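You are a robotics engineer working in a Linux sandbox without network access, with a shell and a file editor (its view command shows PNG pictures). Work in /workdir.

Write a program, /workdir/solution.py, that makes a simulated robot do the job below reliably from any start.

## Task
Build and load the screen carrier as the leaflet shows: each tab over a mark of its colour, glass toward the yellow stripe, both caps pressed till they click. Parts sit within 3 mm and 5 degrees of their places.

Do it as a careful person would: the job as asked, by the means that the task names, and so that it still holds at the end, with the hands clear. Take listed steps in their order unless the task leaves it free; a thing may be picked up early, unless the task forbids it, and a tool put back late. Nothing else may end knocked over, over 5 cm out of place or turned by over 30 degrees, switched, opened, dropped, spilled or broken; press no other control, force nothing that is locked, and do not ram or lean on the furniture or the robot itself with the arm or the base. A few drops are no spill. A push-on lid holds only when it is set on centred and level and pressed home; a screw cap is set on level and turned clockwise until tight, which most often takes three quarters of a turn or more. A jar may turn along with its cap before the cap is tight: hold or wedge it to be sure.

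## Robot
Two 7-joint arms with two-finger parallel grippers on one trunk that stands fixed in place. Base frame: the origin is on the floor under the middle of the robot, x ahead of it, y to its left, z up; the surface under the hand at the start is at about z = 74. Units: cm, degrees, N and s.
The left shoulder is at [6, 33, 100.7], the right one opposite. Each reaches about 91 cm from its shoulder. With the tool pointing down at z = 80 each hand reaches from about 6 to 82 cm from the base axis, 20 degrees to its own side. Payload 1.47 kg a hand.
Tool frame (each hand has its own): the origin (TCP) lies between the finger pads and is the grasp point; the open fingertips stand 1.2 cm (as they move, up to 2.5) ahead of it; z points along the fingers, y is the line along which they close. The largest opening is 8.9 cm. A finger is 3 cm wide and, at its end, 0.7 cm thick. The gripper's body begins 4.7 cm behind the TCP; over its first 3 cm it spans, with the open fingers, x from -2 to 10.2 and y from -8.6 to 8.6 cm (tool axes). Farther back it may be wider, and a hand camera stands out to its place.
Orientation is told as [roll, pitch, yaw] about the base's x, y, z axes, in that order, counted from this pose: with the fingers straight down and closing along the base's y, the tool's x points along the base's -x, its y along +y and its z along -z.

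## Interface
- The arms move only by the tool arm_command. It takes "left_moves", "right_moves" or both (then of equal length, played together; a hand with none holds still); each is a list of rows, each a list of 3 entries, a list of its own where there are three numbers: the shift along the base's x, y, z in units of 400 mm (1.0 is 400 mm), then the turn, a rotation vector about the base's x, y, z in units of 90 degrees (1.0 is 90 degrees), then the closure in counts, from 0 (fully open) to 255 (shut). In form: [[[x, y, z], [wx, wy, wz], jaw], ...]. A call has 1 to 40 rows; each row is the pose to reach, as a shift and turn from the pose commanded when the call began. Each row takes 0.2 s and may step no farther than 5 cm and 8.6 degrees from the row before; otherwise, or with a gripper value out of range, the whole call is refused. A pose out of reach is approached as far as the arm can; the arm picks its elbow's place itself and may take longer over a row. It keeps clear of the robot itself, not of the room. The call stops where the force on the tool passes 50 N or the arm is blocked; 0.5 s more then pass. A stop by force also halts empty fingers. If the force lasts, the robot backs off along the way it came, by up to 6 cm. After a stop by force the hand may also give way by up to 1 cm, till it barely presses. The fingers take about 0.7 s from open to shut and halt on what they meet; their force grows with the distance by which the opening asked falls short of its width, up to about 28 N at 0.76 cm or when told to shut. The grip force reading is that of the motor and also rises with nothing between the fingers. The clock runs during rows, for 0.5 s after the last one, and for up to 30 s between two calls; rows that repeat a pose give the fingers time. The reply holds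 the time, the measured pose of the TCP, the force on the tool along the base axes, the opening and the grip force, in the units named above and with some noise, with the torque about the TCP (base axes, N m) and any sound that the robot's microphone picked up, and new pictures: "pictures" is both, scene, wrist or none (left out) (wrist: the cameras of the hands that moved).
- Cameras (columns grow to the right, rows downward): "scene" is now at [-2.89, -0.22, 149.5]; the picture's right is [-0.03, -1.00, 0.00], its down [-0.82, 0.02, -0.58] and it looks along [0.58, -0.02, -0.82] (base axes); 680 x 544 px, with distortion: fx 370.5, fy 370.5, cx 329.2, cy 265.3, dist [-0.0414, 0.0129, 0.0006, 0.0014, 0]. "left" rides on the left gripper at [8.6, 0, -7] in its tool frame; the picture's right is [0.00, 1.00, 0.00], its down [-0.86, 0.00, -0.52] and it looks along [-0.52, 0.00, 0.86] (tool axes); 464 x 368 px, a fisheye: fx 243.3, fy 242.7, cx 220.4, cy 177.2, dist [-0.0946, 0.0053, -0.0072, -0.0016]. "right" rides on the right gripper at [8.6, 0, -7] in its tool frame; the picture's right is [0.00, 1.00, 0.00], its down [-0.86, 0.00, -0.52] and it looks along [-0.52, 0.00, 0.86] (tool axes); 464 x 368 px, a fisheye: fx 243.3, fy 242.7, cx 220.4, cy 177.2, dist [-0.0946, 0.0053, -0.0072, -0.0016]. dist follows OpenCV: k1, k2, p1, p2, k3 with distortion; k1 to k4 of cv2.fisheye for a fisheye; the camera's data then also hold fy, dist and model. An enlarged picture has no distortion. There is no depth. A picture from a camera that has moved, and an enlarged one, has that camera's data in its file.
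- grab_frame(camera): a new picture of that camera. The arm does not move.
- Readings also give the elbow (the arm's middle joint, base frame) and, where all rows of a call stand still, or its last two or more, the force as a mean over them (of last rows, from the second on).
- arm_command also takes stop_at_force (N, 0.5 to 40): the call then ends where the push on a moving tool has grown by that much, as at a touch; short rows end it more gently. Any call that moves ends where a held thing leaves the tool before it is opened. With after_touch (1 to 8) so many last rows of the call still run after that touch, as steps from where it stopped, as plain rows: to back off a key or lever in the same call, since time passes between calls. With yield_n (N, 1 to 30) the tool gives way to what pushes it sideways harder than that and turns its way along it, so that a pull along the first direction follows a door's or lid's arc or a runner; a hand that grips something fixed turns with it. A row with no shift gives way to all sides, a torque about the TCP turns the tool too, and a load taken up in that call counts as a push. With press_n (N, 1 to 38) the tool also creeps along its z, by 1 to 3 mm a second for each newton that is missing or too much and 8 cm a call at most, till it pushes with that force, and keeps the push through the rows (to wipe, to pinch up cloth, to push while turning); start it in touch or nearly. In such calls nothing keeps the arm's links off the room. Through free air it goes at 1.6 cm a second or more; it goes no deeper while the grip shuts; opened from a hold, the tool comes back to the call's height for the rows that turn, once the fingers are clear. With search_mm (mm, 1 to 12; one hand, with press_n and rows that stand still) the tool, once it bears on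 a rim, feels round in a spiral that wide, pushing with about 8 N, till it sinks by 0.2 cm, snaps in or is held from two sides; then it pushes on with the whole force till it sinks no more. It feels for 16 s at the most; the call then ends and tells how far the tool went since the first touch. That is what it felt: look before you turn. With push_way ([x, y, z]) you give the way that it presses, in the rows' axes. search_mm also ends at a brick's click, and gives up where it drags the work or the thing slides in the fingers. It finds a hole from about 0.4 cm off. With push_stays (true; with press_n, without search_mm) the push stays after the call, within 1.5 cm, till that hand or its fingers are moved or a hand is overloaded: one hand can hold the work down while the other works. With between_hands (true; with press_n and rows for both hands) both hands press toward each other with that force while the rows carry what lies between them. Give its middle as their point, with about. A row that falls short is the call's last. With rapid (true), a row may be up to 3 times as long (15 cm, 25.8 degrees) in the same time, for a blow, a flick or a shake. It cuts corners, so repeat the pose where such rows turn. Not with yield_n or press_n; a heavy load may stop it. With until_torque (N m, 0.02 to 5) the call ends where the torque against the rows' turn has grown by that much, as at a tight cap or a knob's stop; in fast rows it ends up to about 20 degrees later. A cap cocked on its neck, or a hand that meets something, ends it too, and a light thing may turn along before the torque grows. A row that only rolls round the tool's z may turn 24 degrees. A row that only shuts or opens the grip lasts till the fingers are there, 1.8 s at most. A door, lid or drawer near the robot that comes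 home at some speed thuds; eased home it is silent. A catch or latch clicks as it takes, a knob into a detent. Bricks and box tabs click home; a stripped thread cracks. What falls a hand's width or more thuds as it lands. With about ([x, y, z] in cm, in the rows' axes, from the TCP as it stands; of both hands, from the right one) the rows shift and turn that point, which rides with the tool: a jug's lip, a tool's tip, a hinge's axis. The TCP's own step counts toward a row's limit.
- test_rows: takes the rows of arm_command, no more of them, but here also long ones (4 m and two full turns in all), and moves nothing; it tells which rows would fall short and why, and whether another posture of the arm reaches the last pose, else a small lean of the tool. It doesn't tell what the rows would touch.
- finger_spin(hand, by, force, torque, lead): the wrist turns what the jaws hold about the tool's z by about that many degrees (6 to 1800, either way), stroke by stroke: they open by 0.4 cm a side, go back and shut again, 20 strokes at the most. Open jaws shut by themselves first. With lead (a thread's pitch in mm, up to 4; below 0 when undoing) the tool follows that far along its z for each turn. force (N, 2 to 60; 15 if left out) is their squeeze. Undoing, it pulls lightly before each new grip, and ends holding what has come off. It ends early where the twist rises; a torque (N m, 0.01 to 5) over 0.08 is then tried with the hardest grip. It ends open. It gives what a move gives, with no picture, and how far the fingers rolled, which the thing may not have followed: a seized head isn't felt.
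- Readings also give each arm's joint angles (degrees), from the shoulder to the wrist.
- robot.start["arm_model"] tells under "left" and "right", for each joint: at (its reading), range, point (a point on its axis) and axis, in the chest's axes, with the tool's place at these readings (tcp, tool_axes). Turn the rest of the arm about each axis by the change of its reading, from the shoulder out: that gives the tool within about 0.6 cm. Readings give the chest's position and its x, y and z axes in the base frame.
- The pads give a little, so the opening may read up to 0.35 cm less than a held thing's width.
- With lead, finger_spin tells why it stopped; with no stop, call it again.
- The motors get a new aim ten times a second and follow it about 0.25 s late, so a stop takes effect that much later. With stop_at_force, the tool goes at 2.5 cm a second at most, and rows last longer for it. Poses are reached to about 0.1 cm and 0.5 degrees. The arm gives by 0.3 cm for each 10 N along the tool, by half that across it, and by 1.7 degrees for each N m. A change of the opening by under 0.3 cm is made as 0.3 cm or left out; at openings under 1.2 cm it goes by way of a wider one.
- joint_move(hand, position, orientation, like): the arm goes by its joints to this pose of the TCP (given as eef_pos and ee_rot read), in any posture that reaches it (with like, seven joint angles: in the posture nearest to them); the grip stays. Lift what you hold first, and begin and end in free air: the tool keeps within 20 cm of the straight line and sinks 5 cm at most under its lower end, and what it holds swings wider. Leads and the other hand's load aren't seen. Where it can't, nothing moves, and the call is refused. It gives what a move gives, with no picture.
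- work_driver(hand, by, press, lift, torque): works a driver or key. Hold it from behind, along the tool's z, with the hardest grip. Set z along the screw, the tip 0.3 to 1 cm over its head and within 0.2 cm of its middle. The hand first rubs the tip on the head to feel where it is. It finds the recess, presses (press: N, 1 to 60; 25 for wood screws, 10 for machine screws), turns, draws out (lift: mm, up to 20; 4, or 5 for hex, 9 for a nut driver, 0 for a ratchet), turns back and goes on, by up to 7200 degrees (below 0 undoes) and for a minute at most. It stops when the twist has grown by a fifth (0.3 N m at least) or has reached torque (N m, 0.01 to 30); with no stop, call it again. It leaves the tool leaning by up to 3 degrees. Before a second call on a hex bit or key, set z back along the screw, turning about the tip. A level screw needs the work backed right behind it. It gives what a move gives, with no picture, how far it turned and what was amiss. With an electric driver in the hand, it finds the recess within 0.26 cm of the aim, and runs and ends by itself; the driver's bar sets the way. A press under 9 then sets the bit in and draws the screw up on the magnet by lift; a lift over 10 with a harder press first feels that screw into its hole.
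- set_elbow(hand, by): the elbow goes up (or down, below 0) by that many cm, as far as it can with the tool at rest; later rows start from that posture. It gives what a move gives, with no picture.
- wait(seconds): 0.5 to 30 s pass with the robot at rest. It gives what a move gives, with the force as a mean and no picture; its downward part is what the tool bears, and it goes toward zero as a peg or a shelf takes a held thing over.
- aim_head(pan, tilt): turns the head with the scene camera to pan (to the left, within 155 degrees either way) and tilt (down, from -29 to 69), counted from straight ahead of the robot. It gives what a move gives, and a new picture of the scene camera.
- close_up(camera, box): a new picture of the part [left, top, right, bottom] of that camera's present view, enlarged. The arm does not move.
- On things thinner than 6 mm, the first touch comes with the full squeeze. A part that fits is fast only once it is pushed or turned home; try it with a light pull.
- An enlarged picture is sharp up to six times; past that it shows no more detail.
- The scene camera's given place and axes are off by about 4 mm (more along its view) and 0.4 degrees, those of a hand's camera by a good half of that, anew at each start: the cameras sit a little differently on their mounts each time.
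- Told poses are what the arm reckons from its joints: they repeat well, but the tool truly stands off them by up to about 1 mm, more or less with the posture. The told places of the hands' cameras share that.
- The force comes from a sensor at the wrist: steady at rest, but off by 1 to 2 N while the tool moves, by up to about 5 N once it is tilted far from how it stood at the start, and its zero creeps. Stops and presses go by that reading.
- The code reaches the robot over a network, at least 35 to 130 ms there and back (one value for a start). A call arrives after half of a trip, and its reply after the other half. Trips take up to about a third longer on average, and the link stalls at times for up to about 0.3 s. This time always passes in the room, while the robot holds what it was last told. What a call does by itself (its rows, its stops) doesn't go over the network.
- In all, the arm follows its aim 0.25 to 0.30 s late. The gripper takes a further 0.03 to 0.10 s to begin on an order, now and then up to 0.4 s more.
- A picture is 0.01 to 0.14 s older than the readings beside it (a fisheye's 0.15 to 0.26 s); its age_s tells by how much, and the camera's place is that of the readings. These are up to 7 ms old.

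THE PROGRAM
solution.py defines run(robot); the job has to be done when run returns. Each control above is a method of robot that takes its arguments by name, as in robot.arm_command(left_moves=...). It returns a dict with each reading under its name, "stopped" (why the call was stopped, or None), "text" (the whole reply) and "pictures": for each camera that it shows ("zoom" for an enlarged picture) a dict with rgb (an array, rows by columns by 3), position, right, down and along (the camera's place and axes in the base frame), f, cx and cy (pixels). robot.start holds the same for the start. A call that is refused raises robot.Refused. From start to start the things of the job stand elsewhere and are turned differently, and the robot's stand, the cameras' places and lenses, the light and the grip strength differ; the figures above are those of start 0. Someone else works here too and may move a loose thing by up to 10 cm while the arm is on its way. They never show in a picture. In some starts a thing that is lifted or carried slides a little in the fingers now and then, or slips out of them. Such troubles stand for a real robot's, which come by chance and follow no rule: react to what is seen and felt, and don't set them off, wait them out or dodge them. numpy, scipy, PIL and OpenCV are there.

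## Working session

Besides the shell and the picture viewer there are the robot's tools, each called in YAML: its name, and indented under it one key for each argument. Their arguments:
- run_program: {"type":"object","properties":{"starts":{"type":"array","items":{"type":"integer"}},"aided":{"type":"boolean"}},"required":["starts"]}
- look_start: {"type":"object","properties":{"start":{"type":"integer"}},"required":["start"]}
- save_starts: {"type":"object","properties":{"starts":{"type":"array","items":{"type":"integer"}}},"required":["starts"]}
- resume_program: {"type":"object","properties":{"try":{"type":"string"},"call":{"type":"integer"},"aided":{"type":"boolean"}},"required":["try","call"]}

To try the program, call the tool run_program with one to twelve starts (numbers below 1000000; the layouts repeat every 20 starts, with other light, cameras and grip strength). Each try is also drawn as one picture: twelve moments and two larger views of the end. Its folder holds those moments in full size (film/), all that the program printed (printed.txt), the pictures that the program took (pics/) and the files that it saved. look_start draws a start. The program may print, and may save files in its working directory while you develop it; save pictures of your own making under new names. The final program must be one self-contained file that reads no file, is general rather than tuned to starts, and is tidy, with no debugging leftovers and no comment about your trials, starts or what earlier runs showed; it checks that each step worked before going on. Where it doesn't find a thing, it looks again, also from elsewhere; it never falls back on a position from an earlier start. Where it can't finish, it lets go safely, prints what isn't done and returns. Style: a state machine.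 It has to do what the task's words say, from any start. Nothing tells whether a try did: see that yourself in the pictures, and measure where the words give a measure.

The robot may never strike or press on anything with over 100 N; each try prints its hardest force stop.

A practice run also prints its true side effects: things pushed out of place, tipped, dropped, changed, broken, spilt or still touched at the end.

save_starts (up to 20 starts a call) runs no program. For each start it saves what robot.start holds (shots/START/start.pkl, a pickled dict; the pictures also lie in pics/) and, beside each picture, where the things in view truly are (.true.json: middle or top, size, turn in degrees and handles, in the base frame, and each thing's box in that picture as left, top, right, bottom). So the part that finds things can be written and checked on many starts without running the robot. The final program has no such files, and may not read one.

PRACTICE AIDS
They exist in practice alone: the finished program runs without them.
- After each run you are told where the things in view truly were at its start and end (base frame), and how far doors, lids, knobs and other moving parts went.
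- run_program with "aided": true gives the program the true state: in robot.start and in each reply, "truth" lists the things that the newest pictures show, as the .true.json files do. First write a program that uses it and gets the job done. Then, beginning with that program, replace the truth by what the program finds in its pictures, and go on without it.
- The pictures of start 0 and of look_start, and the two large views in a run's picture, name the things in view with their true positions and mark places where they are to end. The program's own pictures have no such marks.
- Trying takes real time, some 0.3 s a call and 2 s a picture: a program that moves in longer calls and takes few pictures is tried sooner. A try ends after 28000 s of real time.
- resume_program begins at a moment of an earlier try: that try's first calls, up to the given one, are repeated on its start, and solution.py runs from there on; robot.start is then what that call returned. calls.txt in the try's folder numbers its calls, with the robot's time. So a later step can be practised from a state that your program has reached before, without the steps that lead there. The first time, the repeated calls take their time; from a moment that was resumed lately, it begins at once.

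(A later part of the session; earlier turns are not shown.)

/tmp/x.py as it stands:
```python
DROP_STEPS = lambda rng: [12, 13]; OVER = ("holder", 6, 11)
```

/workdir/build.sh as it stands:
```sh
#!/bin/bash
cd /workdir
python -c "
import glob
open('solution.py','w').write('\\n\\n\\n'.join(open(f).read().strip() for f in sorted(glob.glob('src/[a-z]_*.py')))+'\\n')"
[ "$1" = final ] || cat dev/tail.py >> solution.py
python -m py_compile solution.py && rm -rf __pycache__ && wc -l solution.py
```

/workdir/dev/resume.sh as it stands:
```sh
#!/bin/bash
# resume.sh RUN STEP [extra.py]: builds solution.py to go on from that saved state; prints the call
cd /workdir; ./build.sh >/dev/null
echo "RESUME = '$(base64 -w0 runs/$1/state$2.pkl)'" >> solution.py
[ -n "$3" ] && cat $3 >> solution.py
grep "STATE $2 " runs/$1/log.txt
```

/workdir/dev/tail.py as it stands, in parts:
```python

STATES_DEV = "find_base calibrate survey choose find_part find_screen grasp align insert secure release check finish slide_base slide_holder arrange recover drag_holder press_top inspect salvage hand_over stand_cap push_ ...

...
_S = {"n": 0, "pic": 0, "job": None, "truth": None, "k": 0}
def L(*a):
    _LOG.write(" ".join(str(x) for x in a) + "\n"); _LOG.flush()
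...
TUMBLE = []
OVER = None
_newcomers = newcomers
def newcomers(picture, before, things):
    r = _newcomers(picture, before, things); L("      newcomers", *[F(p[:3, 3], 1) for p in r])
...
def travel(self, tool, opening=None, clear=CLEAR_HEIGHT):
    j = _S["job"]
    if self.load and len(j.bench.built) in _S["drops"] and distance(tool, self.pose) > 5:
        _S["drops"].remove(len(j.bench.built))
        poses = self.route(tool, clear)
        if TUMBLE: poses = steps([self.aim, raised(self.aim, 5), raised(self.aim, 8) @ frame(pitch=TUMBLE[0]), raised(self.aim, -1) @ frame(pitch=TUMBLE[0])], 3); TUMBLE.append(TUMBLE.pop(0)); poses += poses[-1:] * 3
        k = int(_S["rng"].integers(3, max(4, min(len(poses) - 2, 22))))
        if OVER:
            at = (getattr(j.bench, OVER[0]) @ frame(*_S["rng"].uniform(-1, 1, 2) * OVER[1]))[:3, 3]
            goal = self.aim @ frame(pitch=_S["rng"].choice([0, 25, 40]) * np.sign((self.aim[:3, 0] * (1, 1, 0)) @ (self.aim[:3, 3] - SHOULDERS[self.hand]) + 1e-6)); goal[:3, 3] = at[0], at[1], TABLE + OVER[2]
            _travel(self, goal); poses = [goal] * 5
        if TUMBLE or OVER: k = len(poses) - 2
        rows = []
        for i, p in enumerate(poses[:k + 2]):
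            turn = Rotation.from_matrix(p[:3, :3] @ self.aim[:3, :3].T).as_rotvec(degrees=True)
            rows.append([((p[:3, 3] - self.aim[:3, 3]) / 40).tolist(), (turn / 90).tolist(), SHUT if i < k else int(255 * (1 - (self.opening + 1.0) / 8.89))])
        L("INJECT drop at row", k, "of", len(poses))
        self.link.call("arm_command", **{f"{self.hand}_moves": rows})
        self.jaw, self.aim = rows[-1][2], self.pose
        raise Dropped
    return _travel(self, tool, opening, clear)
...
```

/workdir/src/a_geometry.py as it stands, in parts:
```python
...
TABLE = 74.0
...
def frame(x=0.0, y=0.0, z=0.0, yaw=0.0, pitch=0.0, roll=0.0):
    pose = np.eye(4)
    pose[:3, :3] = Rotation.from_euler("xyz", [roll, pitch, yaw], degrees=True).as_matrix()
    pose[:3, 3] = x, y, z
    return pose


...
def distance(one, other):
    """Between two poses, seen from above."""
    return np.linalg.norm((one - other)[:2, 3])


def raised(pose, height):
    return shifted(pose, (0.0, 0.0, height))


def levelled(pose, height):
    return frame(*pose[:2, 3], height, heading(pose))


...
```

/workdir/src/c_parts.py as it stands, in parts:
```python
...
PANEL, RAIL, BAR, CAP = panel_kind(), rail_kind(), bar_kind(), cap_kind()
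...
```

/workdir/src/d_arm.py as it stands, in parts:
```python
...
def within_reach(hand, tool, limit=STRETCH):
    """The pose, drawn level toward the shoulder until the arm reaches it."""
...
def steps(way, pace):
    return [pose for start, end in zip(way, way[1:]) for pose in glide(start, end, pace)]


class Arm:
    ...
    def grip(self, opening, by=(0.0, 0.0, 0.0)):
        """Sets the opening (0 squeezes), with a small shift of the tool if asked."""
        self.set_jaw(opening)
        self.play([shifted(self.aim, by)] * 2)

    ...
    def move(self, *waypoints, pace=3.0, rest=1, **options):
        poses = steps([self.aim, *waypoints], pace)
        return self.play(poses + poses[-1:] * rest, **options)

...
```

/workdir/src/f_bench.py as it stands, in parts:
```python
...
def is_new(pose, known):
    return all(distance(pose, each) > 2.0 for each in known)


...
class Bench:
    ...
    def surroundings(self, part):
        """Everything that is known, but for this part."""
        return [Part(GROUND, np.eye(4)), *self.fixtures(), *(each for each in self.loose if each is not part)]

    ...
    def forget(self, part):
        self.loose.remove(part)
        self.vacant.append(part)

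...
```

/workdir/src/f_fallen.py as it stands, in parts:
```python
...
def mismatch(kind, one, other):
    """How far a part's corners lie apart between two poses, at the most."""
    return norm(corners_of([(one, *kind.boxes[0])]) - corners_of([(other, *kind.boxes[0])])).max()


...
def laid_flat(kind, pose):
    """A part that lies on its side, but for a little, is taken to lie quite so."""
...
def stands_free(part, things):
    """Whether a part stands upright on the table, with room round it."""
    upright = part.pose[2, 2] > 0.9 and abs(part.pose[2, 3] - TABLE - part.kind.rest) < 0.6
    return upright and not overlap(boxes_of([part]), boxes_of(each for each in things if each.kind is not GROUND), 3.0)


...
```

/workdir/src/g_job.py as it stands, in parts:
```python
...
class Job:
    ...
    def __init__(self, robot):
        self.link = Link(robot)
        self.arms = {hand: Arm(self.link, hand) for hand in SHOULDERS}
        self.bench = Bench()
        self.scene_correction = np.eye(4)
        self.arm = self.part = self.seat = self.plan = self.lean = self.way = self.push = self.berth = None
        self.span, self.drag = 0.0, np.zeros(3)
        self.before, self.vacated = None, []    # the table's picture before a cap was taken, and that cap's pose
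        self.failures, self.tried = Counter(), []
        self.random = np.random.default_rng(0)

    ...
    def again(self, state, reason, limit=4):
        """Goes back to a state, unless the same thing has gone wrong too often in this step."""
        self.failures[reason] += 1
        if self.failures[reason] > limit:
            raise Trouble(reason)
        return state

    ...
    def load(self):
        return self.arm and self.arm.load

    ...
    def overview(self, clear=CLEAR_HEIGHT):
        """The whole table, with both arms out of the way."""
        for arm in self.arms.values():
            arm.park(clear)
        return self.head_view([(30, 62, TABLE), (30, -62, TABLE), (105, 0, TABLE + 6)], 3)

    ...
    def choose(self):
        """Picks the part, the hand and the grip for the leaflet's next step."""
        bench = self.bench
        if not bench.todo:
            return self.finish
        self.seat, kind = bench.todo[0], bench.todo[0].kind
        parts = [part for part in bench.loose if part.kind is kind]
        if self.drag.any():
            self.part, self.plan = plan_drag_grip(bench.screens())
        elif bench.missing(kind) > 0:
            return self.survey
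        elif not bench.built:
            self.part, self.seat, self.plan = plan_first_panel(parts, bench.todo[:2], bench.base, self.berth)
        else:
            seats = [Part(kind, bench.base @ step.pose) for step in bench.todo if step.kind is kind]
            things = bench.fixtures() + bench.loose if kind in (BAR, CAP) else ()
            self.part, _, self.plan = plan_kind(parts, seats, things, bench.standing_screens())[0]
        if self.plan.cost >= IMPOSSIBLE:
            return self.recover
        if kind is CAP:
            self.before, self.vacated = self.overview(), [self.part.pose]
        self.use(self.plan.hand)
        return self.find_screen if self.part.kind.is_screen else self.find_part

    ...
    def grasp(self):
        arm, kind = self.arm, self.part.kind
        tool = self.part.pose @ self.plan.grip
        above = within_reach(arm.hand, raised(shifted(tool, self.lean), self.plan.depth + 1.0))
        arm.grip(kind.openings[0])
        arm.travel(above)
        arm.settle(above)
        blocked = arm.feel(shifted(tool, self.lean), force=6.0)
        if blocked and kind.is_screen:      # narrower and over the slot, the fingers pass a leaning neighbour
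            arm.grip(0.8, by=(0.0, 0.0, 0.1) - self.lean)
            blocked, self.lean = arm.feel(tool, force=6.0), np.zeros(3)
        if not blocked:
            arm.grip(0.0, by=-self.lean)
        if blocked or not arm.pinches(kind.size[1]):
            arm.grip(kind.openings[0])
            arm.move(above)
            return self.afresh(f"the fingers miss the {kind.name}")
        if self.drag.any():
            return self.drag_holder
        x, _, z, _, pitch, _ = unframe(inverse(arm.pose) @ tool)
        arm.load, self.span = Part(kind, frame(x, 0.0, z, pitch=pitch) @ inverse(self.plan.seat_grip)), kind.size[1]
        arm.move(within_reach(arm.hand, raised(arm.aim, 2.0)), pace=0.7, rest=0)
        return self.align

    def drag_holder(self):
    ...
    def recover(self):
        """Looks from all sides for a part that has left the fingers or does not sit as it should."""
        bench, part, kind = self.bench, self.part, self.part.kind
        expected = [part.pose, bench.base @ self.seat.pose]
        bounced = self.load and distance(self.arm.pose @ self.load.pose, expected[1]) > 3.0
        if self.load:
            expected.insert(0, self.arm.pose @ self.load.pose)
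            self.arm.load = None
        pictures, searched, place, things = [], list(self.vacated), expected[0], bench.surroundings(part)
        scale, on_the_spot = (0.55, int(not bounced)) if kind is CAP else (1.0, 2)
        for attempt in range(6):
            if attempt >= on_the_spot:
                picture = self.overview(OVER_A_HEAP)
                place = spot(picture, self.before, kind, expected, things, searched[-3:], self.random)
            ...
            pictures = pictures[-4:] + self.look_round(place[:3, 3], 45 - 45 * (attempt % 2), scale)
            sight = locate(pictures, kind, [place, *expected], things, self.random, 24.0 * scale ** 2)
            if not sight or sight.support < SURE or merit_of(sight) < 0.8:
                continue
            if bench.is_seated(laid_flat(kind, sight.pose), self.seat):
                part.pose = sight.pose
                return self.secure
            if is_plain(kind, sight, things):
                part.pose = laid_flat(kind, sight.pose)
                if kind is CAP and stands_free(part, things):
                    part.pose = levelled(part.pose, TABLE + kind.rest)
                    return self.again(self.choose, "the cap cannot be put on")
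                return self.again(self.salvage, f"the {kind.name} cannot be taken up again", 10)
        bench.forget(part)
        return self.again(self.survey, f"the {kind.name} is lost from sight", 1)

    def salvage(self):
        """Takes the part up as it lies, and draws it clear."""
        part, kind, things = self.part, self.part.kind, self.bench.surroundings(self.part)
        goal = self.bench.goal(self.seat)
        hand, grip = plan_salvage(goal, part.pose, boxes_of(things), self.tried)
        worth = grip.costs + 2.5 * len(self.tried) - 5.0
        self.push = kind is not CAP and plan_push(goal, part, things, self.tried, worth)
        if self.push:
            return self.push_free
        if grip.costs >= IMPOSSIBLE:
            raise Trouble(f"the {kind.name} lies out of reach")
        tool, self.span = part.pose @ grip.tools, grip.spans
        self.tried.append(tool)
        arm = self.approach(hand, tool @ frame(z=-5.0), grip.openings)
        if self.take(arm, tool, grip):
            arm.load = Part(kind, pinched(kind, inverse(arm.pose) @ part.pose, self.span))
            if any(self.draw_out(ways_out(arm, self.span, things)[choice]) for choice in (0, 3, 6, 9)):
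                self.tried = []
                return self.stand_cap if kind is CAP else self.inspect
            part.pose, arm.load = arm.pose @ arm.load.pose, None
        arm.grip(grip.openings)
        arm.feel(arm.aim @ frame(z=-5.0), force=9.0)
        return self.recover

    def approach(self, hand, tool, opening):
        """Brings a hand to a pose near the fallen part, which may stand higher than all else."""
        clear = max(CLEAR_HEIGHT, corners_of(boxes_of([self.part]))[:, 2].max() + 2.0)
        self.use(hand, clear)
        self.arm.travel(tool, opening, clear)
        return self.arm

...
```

View /workdir/view/a.png

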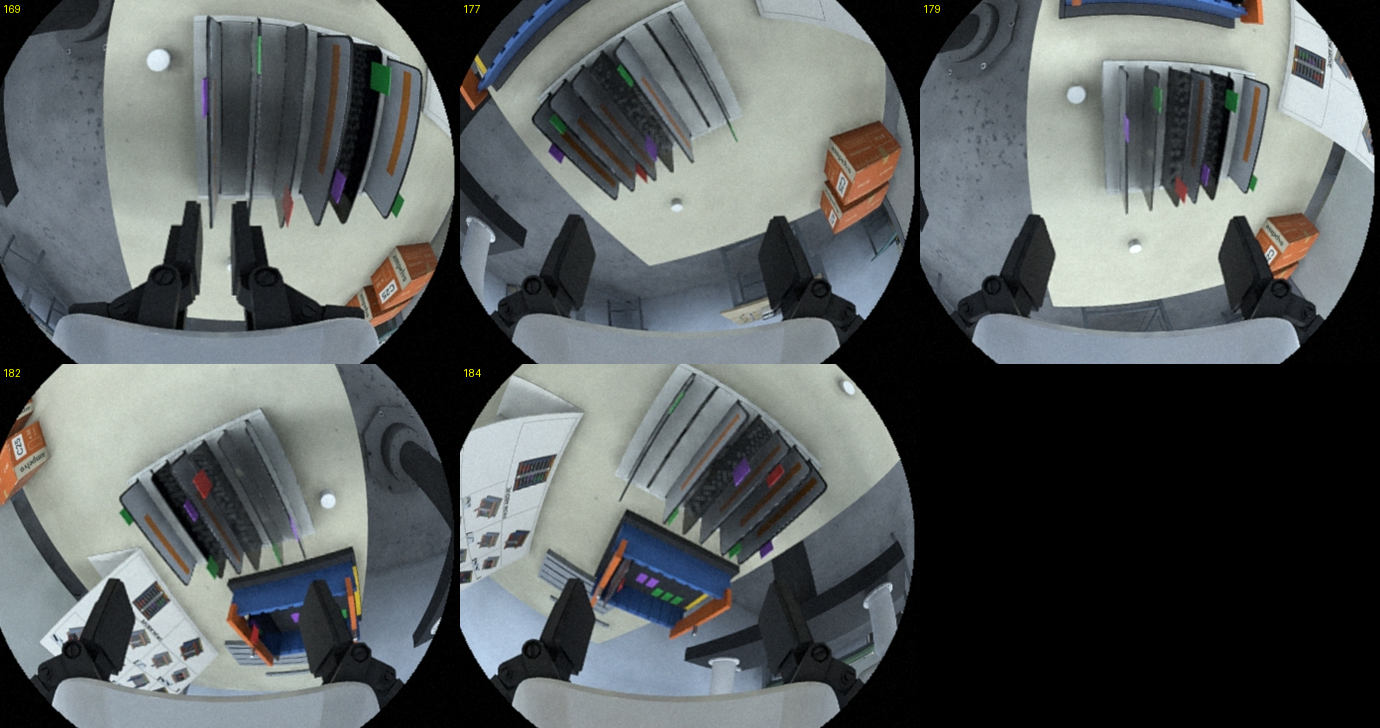

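```bash
cd /workdir && cat src/e_rescue.py
```

```text
# ---------------------------------------------------------------- grips on a part that lies or is held any way round

HANDOVER = 6.0
MEETING_HEIGHT = TABLE + 32.0


@dataclass
class Grips:
    """Grips on one part, or a single one."""
    tools: np.ndarray       # the tool's pose in the part's frame as the fingers close
    holds: np.ndarray       # the same once they have turned the part square to them
    spans: np.ndarray       # what lies between the fingers
    openings: np.ndarray
    costs: np.ndarray

    def __getitem__(self, picks):
        return Grips(*(each[picks] for each in vars(self).values()))

    def best(self, costs, count):
        """The cheapest, with these costs added."""
        return replace(self, costs=self.costs + costs)[np.argsort(self.costs + costs)[:count]]

    def sweep(self, pose, backs):
        """The hand's boxes on its way in to each grip."""
        return [each for back in backs for each in hand_boxes(pose @ self.tools @ frame(z=-back), self.openings)]

    def closed(self, pose):
        return finger_boxes(pose @ self.tools, self.spans)


def usual_grips(kind):
    return np.array([frame(yaw=turn) @ grip_pose(offset, kind.depth, yaw, tilt)
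                     for offset, yaw, tilt in kind.grips for turn in kind.turns])


def cap_grips():
    """Across any diameter and from any side."""
    rows = []
    for yaw, tilt, offset, depth in itertools.product(
            range(0, 360, 15), range(-180, 180, 15), (-0.7, 0, 0.7), (0.4, 0.8)):
        tool = frame(0.0, 0.0, -CAP.size[2] / 2, yaw, tilt) @ frame(offset, 0.0, FINGERTIP - depth) @ DOWN
        rows.append((tool, tool, CAP.size[1], CAP.size[1] + 1.5, abs(tilt) / 60 + abs(offset) + 2 * (0.8 - depth)))
    return Grips(*map(np.array, zip(*rows)))


@cache
def all_grips(kind):
    """Across the faces from all round the rim, even a little askew, and across the edges from either side."""
    if kind is CAP:
        return cap_grips()
    length, width, height = kind.size
    along = np.linspace(-1, 1, 9) * max(0.0, length / 2 - 1.5)
    up = np.linspace(-1, 1, 3) * max(0.0, height / 2 - 1.2)
    rims = [(frame(), along), (frame(z=-height, pitch=180.0), along),
            *((frame(end * length / 2, 0.0, -height / 2, pitch=90.0 * end), up) for end in (-1, 1))]
    rows = [(tool, tool, width, width + 1.3, 0.0) for tool in usual_grips(kind)]
    for (rim, offsets), depth, yaw, tilt, askew in itertools.product(
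            rims, {kind.depth, min(kind.depth, 1.3)}, (0, 180), range(-60, 61, 20), (-25, 0, 25)):
        opening = width + 1.3 + depth * np.tan(np.radians(abs(askew)))
        cost = 1.5 * (1 - depth / kind.depth) + abs(tilt) / 50 + abs(askew) / 15
        for offset in np.unique(offsets):
            hold = grip_pose(offset, depth, yaw, tilt)
            tool = frame(z=-depth / 2, roll=askew) @ frame(z=depth / 2) @ hold
            rows.append((rim @ tool, rim @ hold, width, opening, cost + 0.1 * abs(offset)))
    for side, beyond, yaw, tilt, offset in itertools.product(
            (-90, 90), (-0.05, 0.8), (0, 180), range(-30, 31, 15), np.unique(along)):
        face = frame(z=-height / 2, roll=side) @ frame(z=width / 2)
        tool = face @ grip_pose(offset, width + beyond, yaw, tilt) @ frame(z=FINGERTIP - fingertip(height))
        rows.append((tool, tool, height, height + 1.4, 1.0 - beyond + abs(tilt) / 10 + 0.1 * abs(offset)))
    grips = Grips(*map(np.array, zip(*rows)))
    if kind.is_screen:
        grips = grips[overlap(grips.closed(np.eye(4)), [(np.eye(4), *box(kind.tab, 0.0, -1.6, 2.0, 2.9, 2.0))]) == 0]
    return grips[overlap(grips.sweep(np.eye(4), [0.0]), boxes_of([Part(kind, np.eye(4))]), 0.1) == 0]


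def other(hand):
    return next(each for each in SHOULDERS if each != hand)


@dataclass
class Goal:
    """A seat to be filled, and the boxes of what stands round it."""
    kind: Kind
    pose: np.ndarray
    obstacles: list

    def directly(self, hand, holds):
        """The cost of setting the part in from each of these holds."""
        kind, tools = self.kind, self.pose @ holds
        tilt = np.degrees(np.arccos(np.clip(-holds[:, 2, 2], -1, 1)))
        offset = np.abs((holds @ (0.0, 0.0, 1.5, 1.0))[:, 0])
        unfit = (np.abs(holds[:, 1, 1]) < 0.85) | (tilt > 42.0) | (offset > 0.35 * kind.size[0])
        clash, usual = (overlap(hand_boxes(each, kind.openings[1]), self.obstacles)
                        for each in (tools, self.pose @ usual_grips(kind)[:1]))
        return (np.maximum(strain(hand, tools), strain(hand, raised(tools, kind.entry + HOVER)))
                + IMPOSSIBLE * unfit + 15 * np.maximum(0.0, clash - usual) ** 2
                + tilt / 20 + (offset / kind.size[0] * 6) ** 2)

    @property
    def least_cost(self):
        return min(self.directly(hand, usual_grips(self.kind)).min() for hand in SHOULDERS)

    def outlook(self, hand, grips):
        """The cost of getting the part in from each of these grips, directly or by way of the other hand."""
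        options = [self.directly(hand, frame(yaw=turn) @ grips.holds) for turn in self.kind.turns]
        takers = usual_grips(self.kind)
        costs = self.directly(other(hand), takers)
        for k, turn in itertools.product(np.argsort(costs)[:8], self.kind.turns):
            taker = hand_boxes(frame(yaw=turn) @ takers[k], self.kind.size[1] + 2.0)
            options.append(HANDOVER + costs[k] + 5 * overlap(hand_boxes(grips.holds, grips.openings), taker, 1.0))
        return np.minimum(np.min(options, axis=0), 3 * HANDOVER)


def plan_salvage(goal, pose, obstacles, tried):
    """The hand and the grip with which to take up a part that lies in this pose."""
    grips, options = all_grips(goal.kind), []
    for hand in SHOULDERS:
        tools = pose @ grips.tools
        costs = np.maximum(strain(hand, tools), strain(hand, tools @ frame(z=-5.0))) + 3 * (1 + tools[:, 2, 2]) ** 2
        costs += sum(8.0 * (np.abs(tools - tool).max(axis=(1, 2)) < 1.0) for tool in tried)
        near = grips.best(costs, 900)
        near = near.best(6 * overlap(near.sweep(pose, (0.0, 2.0, 5.0)) + near.closed(pose), obstacles, 0.25), 200)
        descent = near.sweep(raised(pose, 3.0), [5.0]) + near.sweep(raised(pose, 7.0), [5.0])
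        near = near.best(6 * overlap(descent, obstacles + boxes_of([Part(goal.kind, pose)]), 0.5), 100)
        outlook = righting(near.holds)[1] if goal.kind is CAP else goal.outlook(hand, near)
        options.append((hand, near.best(outlook, 1)[0]))
    return min(options, key=lambda option: option[1].costs)


@dataclass
class Push:
    cost: float
    hand: str
    tool: np.ndarray        # where the fingers start from
    opening: float
    shift: np.ndarray


def pushes(part, things, tried):
    """For each end of the part and each of some lengths, the freest way to push it so far.

    The backs of shut fingers would ride over a thin edge, so that is raked with one finger's pad.
    """
    (length, _, height), obstacles, body = part.kind.size, boxes_of(things), boxes_of([part])
    thin = np.ptp(corners_of(body)[:, 2]) < 0.6
    opening, lean, turns = (4.0, -10.0, (90, 270)) if thin else (0.0, 0.0, range(0, 360, 90))
    nearest = corners_of(boxes_of(each for each in things if each.kind in (BASE, HOLDER, RACK)))[:, 0].min()
    middle = frame(*carry(part.pose, (0.0, 0.0, -height / 2)), heading(part.pose))
    swerves = np.array([middle @ frame(y=aside, yaw=yaw) @ inverse(middle)
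                        for aside in (0, -0.5, 0.5) for yaw in (0, -6, 6)])
    for end, far in itertools.product((-1, 1), (5.0, 9.0, 13.0, 17.0)):
        ahead, options = bearing(-end * part.pose[:3, 0]), []
        spots = carry(part.pose, [(end * length / 2, 0.0, -share * height) for share in (0.25, 0.5, 0.75)])
        starts = [frame(*place, ahead) @ frame(x=-back, pitch=lean) @ frame(x=opening / 2)
                  for place in spots for back in (1.6, 2.4)]
        tools = np.array([start @ grip_pose(0.0, 0.0, yaw, tilt)
                          for start in starts for yaw in turns for tilt in range(-30, 31, 15)])
        awkward = 10 * overlap(hand_boxes(tools, opening), body, 0.3) + 10 * (1 + tools[:, 2, 2])
        awkward += 1.5 * np.abs(tools[:, :3, 0] @ direction(ahead))
        awkward += 0.4 * norm(tools[:, :3, 3] + FINGERTIP * tools[:, :3, 2] - spots[1])
        awkward += sum(8.0 * (norm((tools - tool)[:, :3, 3]) < 4.0) for tool in tried)
        for veer in (-20, -10, 0, 10, 20):
            shift = far * direction(ahead + veer)
            stations = np.array([frame(*each) for each in np.linspace(0.0, shift, int(far))])
            jam = overlap(boxes_of([part], stations[:, None] @ swerves), obstacles, -0.2).min(axis=1)
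            path = stations[:, None] @ tools
            costs = awkward + 30 * overlap(hand_boxes(path, opening), obstacles, 0.1).max(axis=0)
            costs += 40 * (jam.max() - jam[0]) + abs(veer) / 15 + 0.15 * far
            costs += IMPOSSIBLE * (part.pose[0, 3] + shift[0] < nearest + 3.0 and shift[0] < 0)
            for hand in SHOULDERS:
                total = costs + strain(hand, path[[0, -1]]).max(axis=0)
                options.append(Push(total.min(), hand, tools[total.argmin()], opening, shift))
        yield min(options, key=lambda push: push.cost)


def plan_push(goal, part, things, tried, limit):
    """A push that brings a hemmed-in part to where it is easier to grip, or None if that costs over the limit."""
    best = None
    for push in sorted(pushes(part, things, tried), key=lambda push: push.cost):
        if push.cost + HANDOVER < limit:
            cost = push.cost + plan_salvage(goal, shifted(part.pose, push.shift), boxes_of(things), [])[1].costs
            if cost < limit:
                best, limit = replace(push, cost=cost), cost
    return best


def ways_out(arm, span, things):
    """Ways to draw the load from where it lies, the freest first: each a shift along a line and one straight up."""
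    tool, part = arm.aim, arm.aim @ arm.load.pose
    leans = [direction(angle) * lean + (0.0, 0.0, 1.0) for angle in range(0, 360, 45) for lean in (0.5, 1.5, 5.0)]
    lengthwise = [side * part[:3, 0] + (0.0, 0.0, 0.05) for side in (-1, 1)]
    lines = unit([(0.0, 0.0, 1.0), -tool[:3, 2], part[:3, 2], *lengthwise, *leans])
    ways = np.array([(line * length, (0.0, 0.0, max(1.0, 8.0 - line[2] * length)))
                     for line in lines[lines[:, 2] > 0.0] for length in (2.0, 5.0, 9.0, 14.0)])
    costs = 0.1 * norm(ways).sum(axis=1)
    rails = boxes_of(thing for thing in things if thing.kind is RAIL)   # they come off the panels at a touch
    for leg, share in itertools.product((0, 1), np.linspace(0.1, 1.0, 10)):
        tools = stacked([tool[:3, :3]] * len(ways), tool[:3, 3] + leg * ways[:, 0] + share * ways[:, leg])
        moving = boxes_of([arm.load], tools) + hand_boxes(tools, span)
        clash = overlap(moving, boxes_of(things), 0.1) + 5 * overlap(moving, rails, 0.3)
        costs += 0.1 * norm(ways[:, leg]) * (clash + 0.1 * strain(arm.hand, tools))
    return ways[np.argsort(costs)]


def plan_handover(goal, hand, load, span, ahead):
    """The grip by which the other hand takes the part over, and the part's pose in the air, about so far ahead."""
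    giver, taker = inverse(load.pose), other(hand)
    giving = hand_boxes(giver, min(FULL_OPENING, span + 2.0))
    grips = all_grips(goal.kind)
    grips = grips[(np.abs(grips.tools[:, 1, 1]) > 0.99) & (grips.costs < 2.0)]
    grips.openings = grips.spans + 2.0
    grips = grips.best(5 * overlap(grips.sweep(np.eye(4), (0.0, 4.0, 9.0)), giving, 1.5), 400)
    grips = grips.best(goal.outlook(taker, grips), 10)
    turns = Rotation.random(2500, random_state=0).as_matrix()
    poses = np.concatenate([stacked(turns, (ahead + x, 0.0, MEETING_HEIGHT)) for x in (-5.0, 2.0)])

    def awkward(hand, tools):
        side = np.sign(SHOULDERS[hand][1])
        crossing = np.maximum(0.0, 10.0 - side * (tools @ (0.0, 0.0, -WRIST_BACK, 1.0))[:, 1])
        return (strain(hand, tools) + strain(hand, tools @ frame(z=-12.0)) + crossing
                + 6 * (1 - tools[:, :3, 2] @ unit((0.2, -side, -0.9))) ** 2)

    costs = np.array([cost + awkward(taker, poses @ tool) for tool, cost in zip(grips.tools, grips.costs)])
    costs += awkward(hand, poses @ giver)
    picks = np.unravel_index(np.argsort(costs, axis=None)[:400], costs.shape)
    grips, poses, costs = grips[picks[0]], poses[picks[1]], costs[picks]
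    for aside in np.sign(SHOULDERS[taker][1]) * np.array([0.0, 8.0, 16.0, 24.0]):
        coming = inverse(poses) @ frame(y=aside) @ poses @ grips.tools @ frame(z=-12.0)
        costs += overlap(hand_boxes(coming, grips.openings), giving + boxes_of([Part(goal.kind, np.eye(4))]), 4.0)
    return replace(grips[costs.argmin()], costs=costs.min()), poses[costs.argmin()]


def plan_set_down(arm, attitude, things, ahead):
    """The easiest free spot and heading for the tool in this attitude, with the load just over the table."""
    spots = [(ahead + x, y, 0.0) for x in np.arange(-3.0, 13.0, 3.0) for y in np.arange(-48.0, 49.0, 3.0)]
    lowest = corners_of(boxes_of([arm.load], attitude) + hand_boxes(attitude, arm.opening))[:, 2].min()
    tools = [frame(z=TABLE + 0.3 - lowest, yaw=yaw) @ attitude for yaw in range(0, 360, 30)]
    tools = np.array([shifted(tool, spot) for tool in tools for spot in spots])
    obstacles = boxes_of(things)
    clash = overlap(boxes_of([arm.load], tools), obstacles, 5.0) + overlap(hand_boxes(tools, 4.0), obstacles, 2.5)
    return tools[np.argmin(strain(arm.hand, tools) + clash + 0.05 * norm((tools - arm.pose)[:, :3, 3]))]


def righting(holds):
    """For each hold on a cap, the tool's tilt that sets it down most nearly upright, and what is then amiss."""
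    tools = np.array([frame(pitch=tilt) @ DOWN for tilt in range(-70, 71, 5)])
    caps = tools[:, None] @ inverse(holds)
    floors = np.array([corners_of(hand_boxes(tool, CAP.size[1]))[:, 2].min() for tool in tools])
    falls = carry(caps, CAP.rim(0) + CAP.rim(-1))[..., 2].min(axis=-1) - floors[:, None]
    costs = np.degrees(np.arccos(np.clip(caps[..., 2, 2], -1, 1))) / 15 + 3 * np.maximum(0.0, falls)
    return tools[costs.argmin(axis=0)], costs.min(axis=0)
```

```bash
cd /workdir && sed -n 200,290p src/c_parts.py; cat src/d_arm.py
```

```text
               patch("dark", -1.0, along, (-10.2, 10.2), 7.8),
               patch("table", 1.0, (-10.0, 10.0), np.linspace(-10, 10, 5), 0.0),
               patch("table", 1.0, along, (-11.8, 11.8), 0.0)]
    for colour, place in TAB_PLACES.items():
        tabs = [side * place + x for side in (-1, 1) for x in (-0.8, 0.8)]
        patches += [patch(colour, 5.0, tabs, HOLDER_SLOTS, 8.8),
                    patch(colour, -5.0, tabs, HOLDER_SLOTS + 1.45, 8.8)]
    return Kind("screen holder", (18.0, 21.5, 0.0), 0.0, patches,
                outline(rectangle(0, 0, 2.2, 18.0, 21.5), "any", spacing=0.7),
                [("white", *box(0, 0, 0, 2.2, 18.0, 21.5))], [box(0, 0, 0, 2.2, 18.0, 21.5)])


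def leaflet_kind():
    """The leaflet's board, told by the two large drawings at its foot. It leans back."""
    paper = (-18.0, -14.2, -5.8, -2.0, 2.0, 5.0, 15.5, 18.0)
    patches = [patch("dark", 2.0, 0.0, (-12.5, -11.0, -9.0, -7.5, 9.0, 10.5), (2.2, 4.0, 6.0)),
               patch("dark", -2.0, 0.0, paper, (2.2, 4.0, 6.0)),
               patch("table", -2.0, 0.0, paper, (0.6, 4.0, 6.0)),
               patch("table", 1.0, 0.0, paper, -1.5)]
    patches = [(tint, weight, carry(LEAFLET_LEAN, points).round(2)) for tint, weight, points in patches]
    return Kind("leaflet", (0.0, 42.0, 0.0), 0.0, patches, np.zeros((0, 16)),
                [("any", *box(6.5, 0, 0, 33.0, 10.0, 42.0))], [box(5.0, 0, 0, 33.0, 10.0, 42.0)])


def obstacle_kind(name, *blocks):
    """A thing that is only known as an obstacle; its first block encloses it."""
    return Kind(name, (0.0, 0.0, 0.0), 0.0, [], np.zeros((0, 16)), list(blocks), [blocks[0][1:]])


BASE, HOLDER, LEAFLET = base_kind(), holder_kind(), leaflet_kind()
RACK = obstacle_kind("rack", block("grey", (-11.3, 11.3), (-7.5, 7.5), (0.0, 1.5)))
GROUND = obstacle_kind("table", block("plain", (-200, 200), (-200, 200), (TABLE - 50, TABLE)),
                       block("table", (38, 100), (-59, 59), (TABLE - 50, TABLE + 0.01)))
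PANEL, RAIL, BAR, CAP = panel_kind(), rail_kind(), bar_kind(), cap_kind()
SCREENS = {colour: screen_kind(colour) for colour in TAB_PLACES}


@dataclass(eq=False)
class Part:
    """A part and its pose: in the robot's frame while it is loose, else in that of what bears it."""
    kind: Kind
    pose: np.ndarray


def boxes_of(parts, pose=np.eye(4)):
    return [(pose @ part.pose, *each) for part in parts for each in part.kind.boxes]


def blocks_of(parts):
    return [(part.pose, *each) for part in parts for each in part.kind.blocks]


def edges_of(parts):
    return np.vstack([moved_edges(part.kind.edges, part.pose) for part in parts])


def patches_of(parts):
    return [(tint, weight, carry(part.pose, points).round(2))
            for part in parts for tint, weight, points in part.kind.patches]


def screens_in_holder(picture, holder):
    """Reads each slot's colour and which way its screen faces from the tabs."""
    screens = []
    for slot, turn, kind in itertools.product(HOLDER_SLOTS, (0, 180), SCREENS.values()):
        pose = frame(0.0, slot, kind.rest, turn)
        tint, _, points = kind.patches[0]
        share = lookup(picture.tint(tint), picture.project(carry(holder @ pose, points))[None]).mean()
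        screens.append((share, Part(kind, pose)))
    best = [max(screens[k:k + 6], key=lambda pair: pair[0]) for k in range(0, len(screens), 6)]
    return [part for share, part in best if share > 0.25]


def leaflet_steps():
    """The parts in the leaflet's order, each with its pose in the finished carrier."""
    return ([Part(PANEL, frame(0, 8.35, 7.13, 180)), Part(PANEL, frame(0, -8.35, 7.13))]
            + [Part(RAIL, frame(u, 0, 9.3, 90)) for u in (PIN_SPACING, -PIN_SPACING)]
            + [Part(SCREENS[colour], frame(u, 0, 9.0, 90))
               for u, colour in zip(SLOTS[::-1], SLOT_COLOURS[::-1])]
            + [Part(BAR, frame(0, 0, 10.3))]
            + [Part(CAP, frame(u, 0, 12.0)) for u in (PIN_SPACING, -PIN_SPACING)])


# ---------------------------------------------------------------- arms

SHOULDERS = {"left": np.array([6.0, 33.0, 100.7]), "right": np.array([6.0, -33.0, 100.7])}
UPPER_ARM, FOREARM, FOREARM_BEND = 29.77, 35.11, np.radians(12.75)
WRIST_BACK, WRIST_ASIDE = 24.7, 7.6
STRETCH, REACH = 64.2, 91.0     # from the shoulder to the wrist, and to the tool
IMPOSSIBLE = 100.0
FULL_OPENING, SHUT = 8.89, 255
FINGERTIP = 2.5
CAMERA = np.array([8.6, 0.0, -7.0])
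CLEAR_HEIGHT = TABLE + 12.6


def posture(hand, tools):
    """With the elbow up: shoulder-to-wrist distance, wrist bend, and wrist roll (0 to 360)."""
    reach, along, across = tools[..., :3, 3] - SHOULDERS[hand], tools[..., :3, 2], tools[..., :3, 0]
    forearm = unit(reach * (1, 1, 0))
    for _ in range(4):
        aside = unit(forearm - along * dot(forearm, along)[..., None])
        span = reach - WRIST_BACK * along - WRIST_ASIDE * aside
        stretch = norm(span)
        cosine = (stretch ** 2 + FOREARM ** 2 - UPPER_ARM ** 2) / (2 * stretch * FOREARM)
        slope = (np.arcsin(span[..., 2] / stretch) - np.arccos(np.clip(cosine, -1, 1)) - FOREARM_BEND)[..., None]
        forearm = np.cos(slope) * unit(span * (1, 1, 0)) + np.sin(slope) * (0, 0, 1)
    bend = np.degrees(np.arccos(np.clip(dot(forearm, along), -1, 1)))
    roll = np.degrees(np.arctan2(dot(np.cross(aside, across), along), -dot(aside, across))) % 360.0
    return stretch, bend, roll


def strain(hand, tools):
    """How awkward tool poses are for the arm; IMPOSSIBLE or more if it can't take them."""
    stretch, bend, roll = posture(hand, tools)
    room = np.minimum(roll, 360.0 - roll)
    beyond = np.maximum(0.0, np.max([stretch - STRETCH, (18.0 - bend) / 5, (12.0 - room) / 5], axis=0))
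    return (np.maximum(0.0, stretch - 63.0) + np.maximum(0.0, 30.0 - bend) / 6
            + (np.maximum(0.0, 45.0 - room) / 18) ** 2 + IMPOSSIBLE * (beyond + (beyond > 0)))


def reachable(points):
    return np.min([norm(points - shoulder) for shoulder in SHOULDERS.values()], axis=0) < REACH


def within_reach(hand, tool, limit=STRETCH):
    """The pose, drawn level toward the shoulder until the arm reaches it."""
    for _ in range(8):
        excess = posture(hand, tool)[0] - limit
        if excess <= 0:
            break
        tool = shifted(tool, unit((SHOULDERS[hand] - tool[:3, 3]) * (1, 1, 0)) * (excess + 0.02))
    return tool


def fingertip(opening):
    """How far the fingertips stand ahead of the tool point."""
    return np.interp(opening, (2.4, 6.8, FULL_OPENING), (FINGERTIP, 1.9, 1.2))


def finger_boxes(tools, opening):
    """The two fingers, at one or many poses and openings."""
    boxes = []
    for side in (-1, 1):
        tips = tools.copy()
        tips[..., :3, 3] += (tools[..., :3, 1].T * side * opening / 2 + tools[..., :3, 2].T * fingertip(opening)).T
        boxes += [(tips, *box(0.0, side * thickness / 2, low, high, 3.0, thickness))
                  for thickness, low, high in ((0.9, -0.6, -0.3), (1.55, -2.0, -0.6), (2.6, -5.5, -2.0))]
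    return boxes


def hand_boxes(tools, opening):
    """Wrist, body, camera, linkage and fingers."""
    return [(tools, *box(0.0, 0.0, -28.0, -14.0, 10.0, 10.0)), (tools, *box(0.0, 0.0, -14.0, -6.5, 8.5, 11.0)),
            (tools, *box(7.7, 0.0, -10.0, -4.7, 7.0, 6.0)), (tools, *box(0.0, 0.0, -8.0, -4.0, 4.0, 15.0)),
            *finger_boxes(tools, opening)]


def gripper_boxes(opening):
    """What the gripper hides from its own camera, as boxes in the tool's frame."""
    half, tip = opening / 2, fingertip(opening)
    boxes = [box(0.0, 0.0, -8.0, -4.6, 8.8, 13.0)]
    for side in (-1, 1):
        boxes += [box(0.0, side * (half + 0.8), tip - 4.3, tip + 0.25, 3.5, 1.75),
                  box(0.0, side * (0.8 * half + 1.5), -5.0, tip - 3.6, 4.0, 0.4 * half + 2.8),
                  box(0.0, side * 5.0, -5.0, -3.3, 4.0, 7.2)]
    return boxes


def steps(way, pace):
    return [pose for start, end in zip(way, way[1:]) for pose in glide(start, end, pace)]


class Arm:
    """One arm with its gripper and camera. It keeps track of the pose that was last commanded."""

    def __init__(self, link, hand):
        self.link, self.hand = link, hand
        self.jaw = 0
        self.aim = self.pose
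        self.load = None    # the part that it holds, with its pose in the tool's frame
        self.camera_correction = np.eye(4)

    def look(self):
        data = self.link.call("grab_frame", camera=self.hand)["pictures"][self.hand]
        gripper = [(self.pose, *each) for each in gripper_boxes(self.opening)]
        return Picture(data, self.camera_correction).behind(gripper)

    def reading(self, name):
        return self.link.readings[f"{self.hand}_{name}"]

    @property
    def pose(self):
        roll, pitch, yaw = self.reading("ee_rot")
        return frame(*self.reading("eef_pos"), yaw, pitch, roll) @ DOWN

    @property
    def opening(self):
        return self.reading("opening")

    @property
    def force(self):
        return np.array(self.reading("wrist_force"))

    @property
    def twisted(self):
        """Whether the shoulder has turned so far that it will soon be at its end."""
        return max(np.abs(self.reading("joint angles"))[[0, 2]]) > 140.0

    @property
    def roll(self):
        """Of the wrist, from 0 to 360."""
        return 180.0 + self.reading("joint angles")[6] * np.sign(SHOULDERS[self.hand][1])

    def play(self, poses, **options):
        """Sends the poses as rows. Returns why the arm stopped, or None."""
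        while poses:
            rows = []
            for tool in poses[:40]:
                turn = Rotation.from_matrix(tool[:3, :3] @ self.aim[:3, :3].T).as_rotvec(degrees=True)
                if np.linalg.norm(turn) > 170.0:
                    break
                shift = tool[:3, 3] - self.aim[:3, 3]
                rows.append([(shift / 40.0).tolist(), (turn / 90.0).tolist(), self.jaw])
            way, poses = [self.aim, *poses[:len(rows)]], poses[len(rows):]
            reply = self.link.call("arm_command", **{f"{self.hand}_moves": rows}, **options)
            self.aim, stopped = way[-1], reply["stopped"]
            if not stopped and "out of reach" in reply["text"] and not self.is_at(self.aim):
                stopped = "out of reach"
            if stopped and "row's line" in stopped:
                start, end = min(zip(way, way[1:]), key=lambda row: self.error(row[1])[0])
                line = unit((end - start)[:3, 3])
                self.aim = shifted(end, line * ((self.pose - end)[:3, 3] @ line))
            elif stopped or "press_n" in options:
                self.aim = self.pose
            if stopped and "left the tool" in stopped and self.load:
                raise Dropped
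            if stopped:
                return stopped
        return None

    def set_jaw(self, opening):
        self.jaw = int(round(SHUT * (1 - min(opening, FULL_OPENING) / FULL_OPENING)))

    def grip(self, opening, by=(0.0, 0.0, 0.0)):
        """Sets the opening (0 squeezes), with a small shift of the tool if asked."""
        self.set_jaw(opening)
        self.play([shifted(self.aim, by)] * 2)

    def pinches(self, span, slack=0.16):
        """Whether the fingers have stopped on something of that width."""
        return -0.24 - 0.03 * span < self.opening - span < slack

    def move(self, *waypoints, pace=3.0, rest=1, **options):
        poses = steps([self.aim, *waypoints], pace)
        return self.play(poses + poses[-1:] * rest, **options)

    def feel(self, *waypoints, force, pace=0.5):
        """Moves slowly through the poses. Tells whether it met that force on the way."""
        return self.move(*waypoints, pace=pace, rest=0, stop_at_force=force) is not None

    def error(self, tool):
        """Distance and angle from the measured pose to this one."""
        turn = Rotation.from_matrix(tool[:3, :3] @ self.pose[:3, :3].T).magnitude()
        return np.linalg.norm(tool[:3, 3] - self.pose[:3, 3]), np.degrees(turn)

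    def is_at(self, tool):
        apart, angle = self.error(tool)
        return apart < 0.5 and angle < 2.0

    def settle(self, tool):
        """Trims the pose in free air. Moves go by steps of 0.1 cm and 0.5 degrees, so less is left."""
        shift = (tool - self.pose)[:3, 3]
        turn = Rotation.from_matrix(tool[:3, :3] @ self.pose[:3, :3].T).as_rotvec(degrees=True)
        shift, turn = shift * (np.abs(shift) > 0.07), turn * (np.abs(turn) > 0.35)
        if shift.any() or turn.any():
            trimmed = shifted(self.aim, shift)
            trimmed[:3, :3] = Rotation.from_rotvec(turn, degrees=True).as_matrix() @ trimmed[:3, :3]
            self.move(trimmed, rest=0)
        self.aim = tool

    def lifted(self, tool, clear, limit=STRETCH):
        """The pose, raised till the hand and its load are over that height, and within reach."""
        boxes = hand_boxes(tool, 0.0) + (boxes_of([self.load], tool) if self.load else [])
        return within_reach(self.hand, raised(tool, max(0.0, clear - corners_of(boxes)[:, 2].min())), limit)

    def route(self, tool, clear):
        """Up, across and down to the pose, with the wrist rolling the way that it has room for."""
        up, over = self.lifted(self.aim, clear), self.lifted(tool, clear)
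        rolls = np.unwrap([self.roll, *posture(self.hand, np.array(glide(up, over, 3.0)))[2]], period=360.0)
        across = [self.lifted(pose, clear, STRETCH + 0.3) for pose in glide(up, over, 3.0, rolls[-1] // 360)]
        return glide(self.aim, up, 3.0) + steps([up, *across], 4.5) + glide(over, tool, 3.0)

    def travel(self, tool, opening=None, clear=CLEAR_HEIGHT):
        """Goes to the pose, over everything on the table."""
        if opening is not None:
            self.set_jaw(opening)
        if abs(self.reading("joint angles")[2]) > 40.0 and not self.load:
            self.link.call("set_elbow", hand=self.hand, by=20.0)
        for attempt in range(3):
            near = distance(tool, self.pose) < 1.5 and self.error(tool)[1] < 5.0
            poses = glide(self.aim, tool, 3.0) if near else self.route(tool, clear + 3.0 * attempt)
            stopped = self.play(poses + poses[-1:] * 2)
            if self.is_at(tool) and (attempt or not self.twisted):
                return
            self.aim = self.pose
            if self.twisted or attempt and stopped == "out of reach":
                self.unwind(self.lifted(tool, clear + 8.0))
        raise Trouble(f"the {self.hand} arm does not get to where it is needed")

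    def unwind(self, tool):
        """Takes a fresh posture at this pose, going by the joints."""
        self.move(within_reach(self.hand, raised(self.aim, max(0.0, tool[2, 3] - self.aim[2, 3]))))
        x, y, z, yaw, pitch, roll = unframe(tool @ DOWN).tolist()
        side = 1.0 if self.hand == "left" else -1.0
        _, bend, wrist = posture(self.hand, tool)
        like = [-side * bearing(tool[:3, 3] - SHOULDERS[self.hand]), 20.0, 0.0, 100.0, 0.0, bend,
                side * (wrist - 180.0)]
        try:
            self.link.call("joint_move", hand=self.hand, position=[x, y, z],
                           orientation=[roll, pitch, yaw], like=[float(v) for v in like])
        except self.link.robot.Refused:
            pass
        self.aim = self.pose

    def park(self, clear=CLEAR_HEIGHT):
        side = np.sign(SHOULDERS[self.hand][1])
        place = frame(36.0, 57.0 * side, 102.0, 180.0 + 40.0 * side) @ DOWN
        if distance(self.pose, place) > 1.0:
            self.travel(self.lifted(place, clear), clear=clear)


class Link:
    """The connection to the robot, with its newest readings and the sounds that it has heard."""

    def __init__(self, robot):
        self.robot = robot
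        self.readings = dict(robot.start)
        self.sounds = []

    def call(self, control, **arguments):
        reply = getattr(self.robot, control)(**arguments)
        self.readings.update(reply)
        self.sounds += re.findall(r"\w+", " ".join(re.findall(r"heard:(.*)", reply["text"])))
        return reply
```

```bash
cd /workdir && grep -n "def distance" -A4 src/a_geometry.py; python - <<'E'
p='src/g_job.py'; s=open(p).read()
def sub(old,new):
    global s
    assert s.count(old)==1, old
    s=s.replace(old,new)
sub('''        self.before, self.vacated = None, []    # the table's picture before a cap was taken, and that cap's pose
''','''        self.before = None      # the table's picture before a cap was taken
        self.vacated = []       # the pose from which the part was taken, once it has been
''')
sub('''        self.seat, kind = bench.todo[0], bench.todo[0].kind
        parts''','''        self.seat, kind, self.vacated = bench.todo[0], bench.todo[0].kind, []
        parts''')
sub('''            self.before, self.vacated = self.overview(), [self.part.pose]
''','''            self.before = self.overview()
''')
sub('''        arm.move(within_reach(arm.hand, raised(arm.aim, 2.0)), pace=0.7, rest=0)
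        return self.align
''','''        self.vacated = [self.part.pose]
        arm.move(within_reach(arm.hand, raised(arm.aim, 2.0)), pace=0.7, rest=0)
        return self.align
''')
sub('''        bounced = self.load and distance(self.arm.pose @ self.load.pose, expected[1]) > 3.0
''','''        bounced = self.load and is_new(self.arm.pose @ self.load.pose, expected)
''')
sub('''                part.pose = laid_flat(kind, sight.pose)
                if kind is CAP and stands_free(part, things):
                    part.pose = levelled(part.pose, TABLE + kind.rest)
                    return self.again(self.choose, "the cap cannot be put on")
                return self.again(self.salvage, f"the {kind.name} cannot be taken up again", 10)
        bench.forget(part)
        return self.again(self.survey, f"the {kind.name} is lost from sight", 1)
''','''                part.pose = laid_flat(kind, sight.pose)
                return self.retake
        bench.forget(part)
        return self.again(self.survey, f"the {kind.name} is lost from sight", 1)

    def retake(self):
        """A part that stands as it did at first is taken in the usual way, and any other as it lies."""
        part, kind = self.part, self.part.kind
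        if kind is CAP and stands_free(part, self.bench.surroundings(part)):
            part.pose = levelled(part.pose, TABLE + kind.rest)
        elif any(mismatch(kind, part.pose, pose) < 1.2 for pose in self.vacated):
            part.pose = self.vacated[0]
        else:
            return self.again(self.salvage, f"the {kind.name} cannot be taken up again", 10)
        return self.again(self.choose, f"the {kind.name} cannot be brought to its place", 6)
''')
sub('''        self.tried.append(tool)
        arm = self.approach(hand, tool @ frame(z=-5.0), grip.openings)
''','''        grip.openings -= 0.6 * (len(self.tried) % 2)     # after a miss, narrower fingers may get past a neighbour
        self.tried.append(tool)
        arm = self.approach(hand, tool @ frame(z=-5.0), grip.openings)
''')
open(p,'w').write(s)
p='dev/tail.py'; s=open(p).read()
sub('''OVER = None
''','''OVER = None
LIFT = None
''')
sub('''        if TUMBLE or OVER: k = len(poses) - 2
''','''        if LIFT:
            h = _S["rng"].uniform(*LIFT); L("INJECT lift", round(h + 2, 1)); poses = steps([self.aim, raised(self.aim, h)], 2.0); poses += poses[-1:] * 4
        if TUMBLE or OVER or LIFT: k = len(poses) - 2
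''')
sub("stand_cap push_free gauge","stand_cap push_free gauge retake")
open(p,'w').write(s)
E
./build.sh; awk 'length>120' src/*.py; echo 'DROP_STEPS = lambda rng: [5, 6, 7, 8, 9, 10]; LIFT = (-1.0, 1.0)' > /tmp/x.py; dev/resume.sh 081_start3010 5 /tmp/x.py
```

```text
72:def distance(one, other):
73-    """Between two poses, seen from above."""
74-    return np.linalg.norm((one - other)[:2, 3])
75-
76-
2898 solution.py
STATE 5 call 167
```

resume_program:
  try: "081_start3010"
  call: 167

```text
start 3010: the program ran to its end; ended at 913 s after 202 calls; force stops 0; side effects: none; picture: runs/082_start3010/film.png
truly, at the start (base frame, cm): carrier base middle [68.7, 2.7, 74.8], turned -83.0 degrees; ribbed side panel middle [70.4, 29.5, 77.8], turned -91.0 degrees; notched cross rail middle [70.2, 22.2, 77.3], turned -1.0 degrees; ribbed side panel middle [70.3, 25.7, 77.8], turned -91.0 degrees; notched cross rail middle [70.2, 18.4, 77.3], turned -1.0 degrees; keeper bar middle [64.6, 41.9, 74.5], turned 95.0 degrees; green-tabbed screen middle [73.8, -22.2, 78.9], turned -82.0 degrees; green-tabbed screen middle [65.2, -23.4, 78.9], turned -82.0 degrees; green-tabbed screen middle [79.6, -21.4, 78.9], turned 98.0 degrees; purple-tabbed screen middle [62.3, -23.8, 79.0], turned -82.0 degrees; purple-tabbed screen middle [70.9, -22.6, 79.0], turned 98.0 degrees; red-tabbed screen middle [68.1, -23.0, 79.1], turned -82.0 degrees; red-tabbed screen middle [76.7, -21.8, 79.1], turned -82.0 degrees; locking cap middle [53.1, -20.0, 74.8], turned -131.0 degrees; locking cap middle [64.2, -45.6, 74.8], turned 26.0 degrees; slotted screen holder middle [70.9, -22.6, 75.1], turned -82.0 degrees
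truly, at the end (base frame, cm): carrier base middle [59.3, 1.6, 74.8], turned -81.0 degrees; ribbed side panel middle [58.1, 9.9, 77.9], turned -81.0 degrees; notched cross rail middle [50.1, 0.2, 82.6], turned 98.0 degrees; ribbed side panel middle [60.6, -6.6, 77.9], turned 99.0 degrees; notched cross rail middle [68.7, 3.1, 82.6], turned 99.0 degrees; keeper bar middle [64.6, 41.9, 74.5], turned 95.0 degrees; green-tabbed screen middle [70.5, -22.7, 78.9], turned -82.0 degrees; green-tabbed screen middle [61.5, -24.0, 78.9], turned -82.0 degrees; green-tabbed screen middle [76.2, -21.9, 78.9], turned 98.0 degrees; purple-tabbed screen middle [58.6, -24.4, 79.0], turned -82.0 degrees; purple-tabbed screen middle [59.0, 56.5, 74.1], turned -85.0 degrees; red-tabbed screen middle [59.3, 56.0, 74.4], turned 93.0 degrees; red-tabbed screen middle [66.5, 2.8, 80.1], turned -81.0 degrees; locking cap middle [53.1, -20.0, 74.8], turned -131.0 degrees; locking cap middle [64.2, -45.6, 74.8], turned 26.0 degrees
Stopped because the hands cannot pass the red screen on. Not done: red screen, purple screen, purple screen, green screen, green screen, green screen, keeper bar, cap, cap
```

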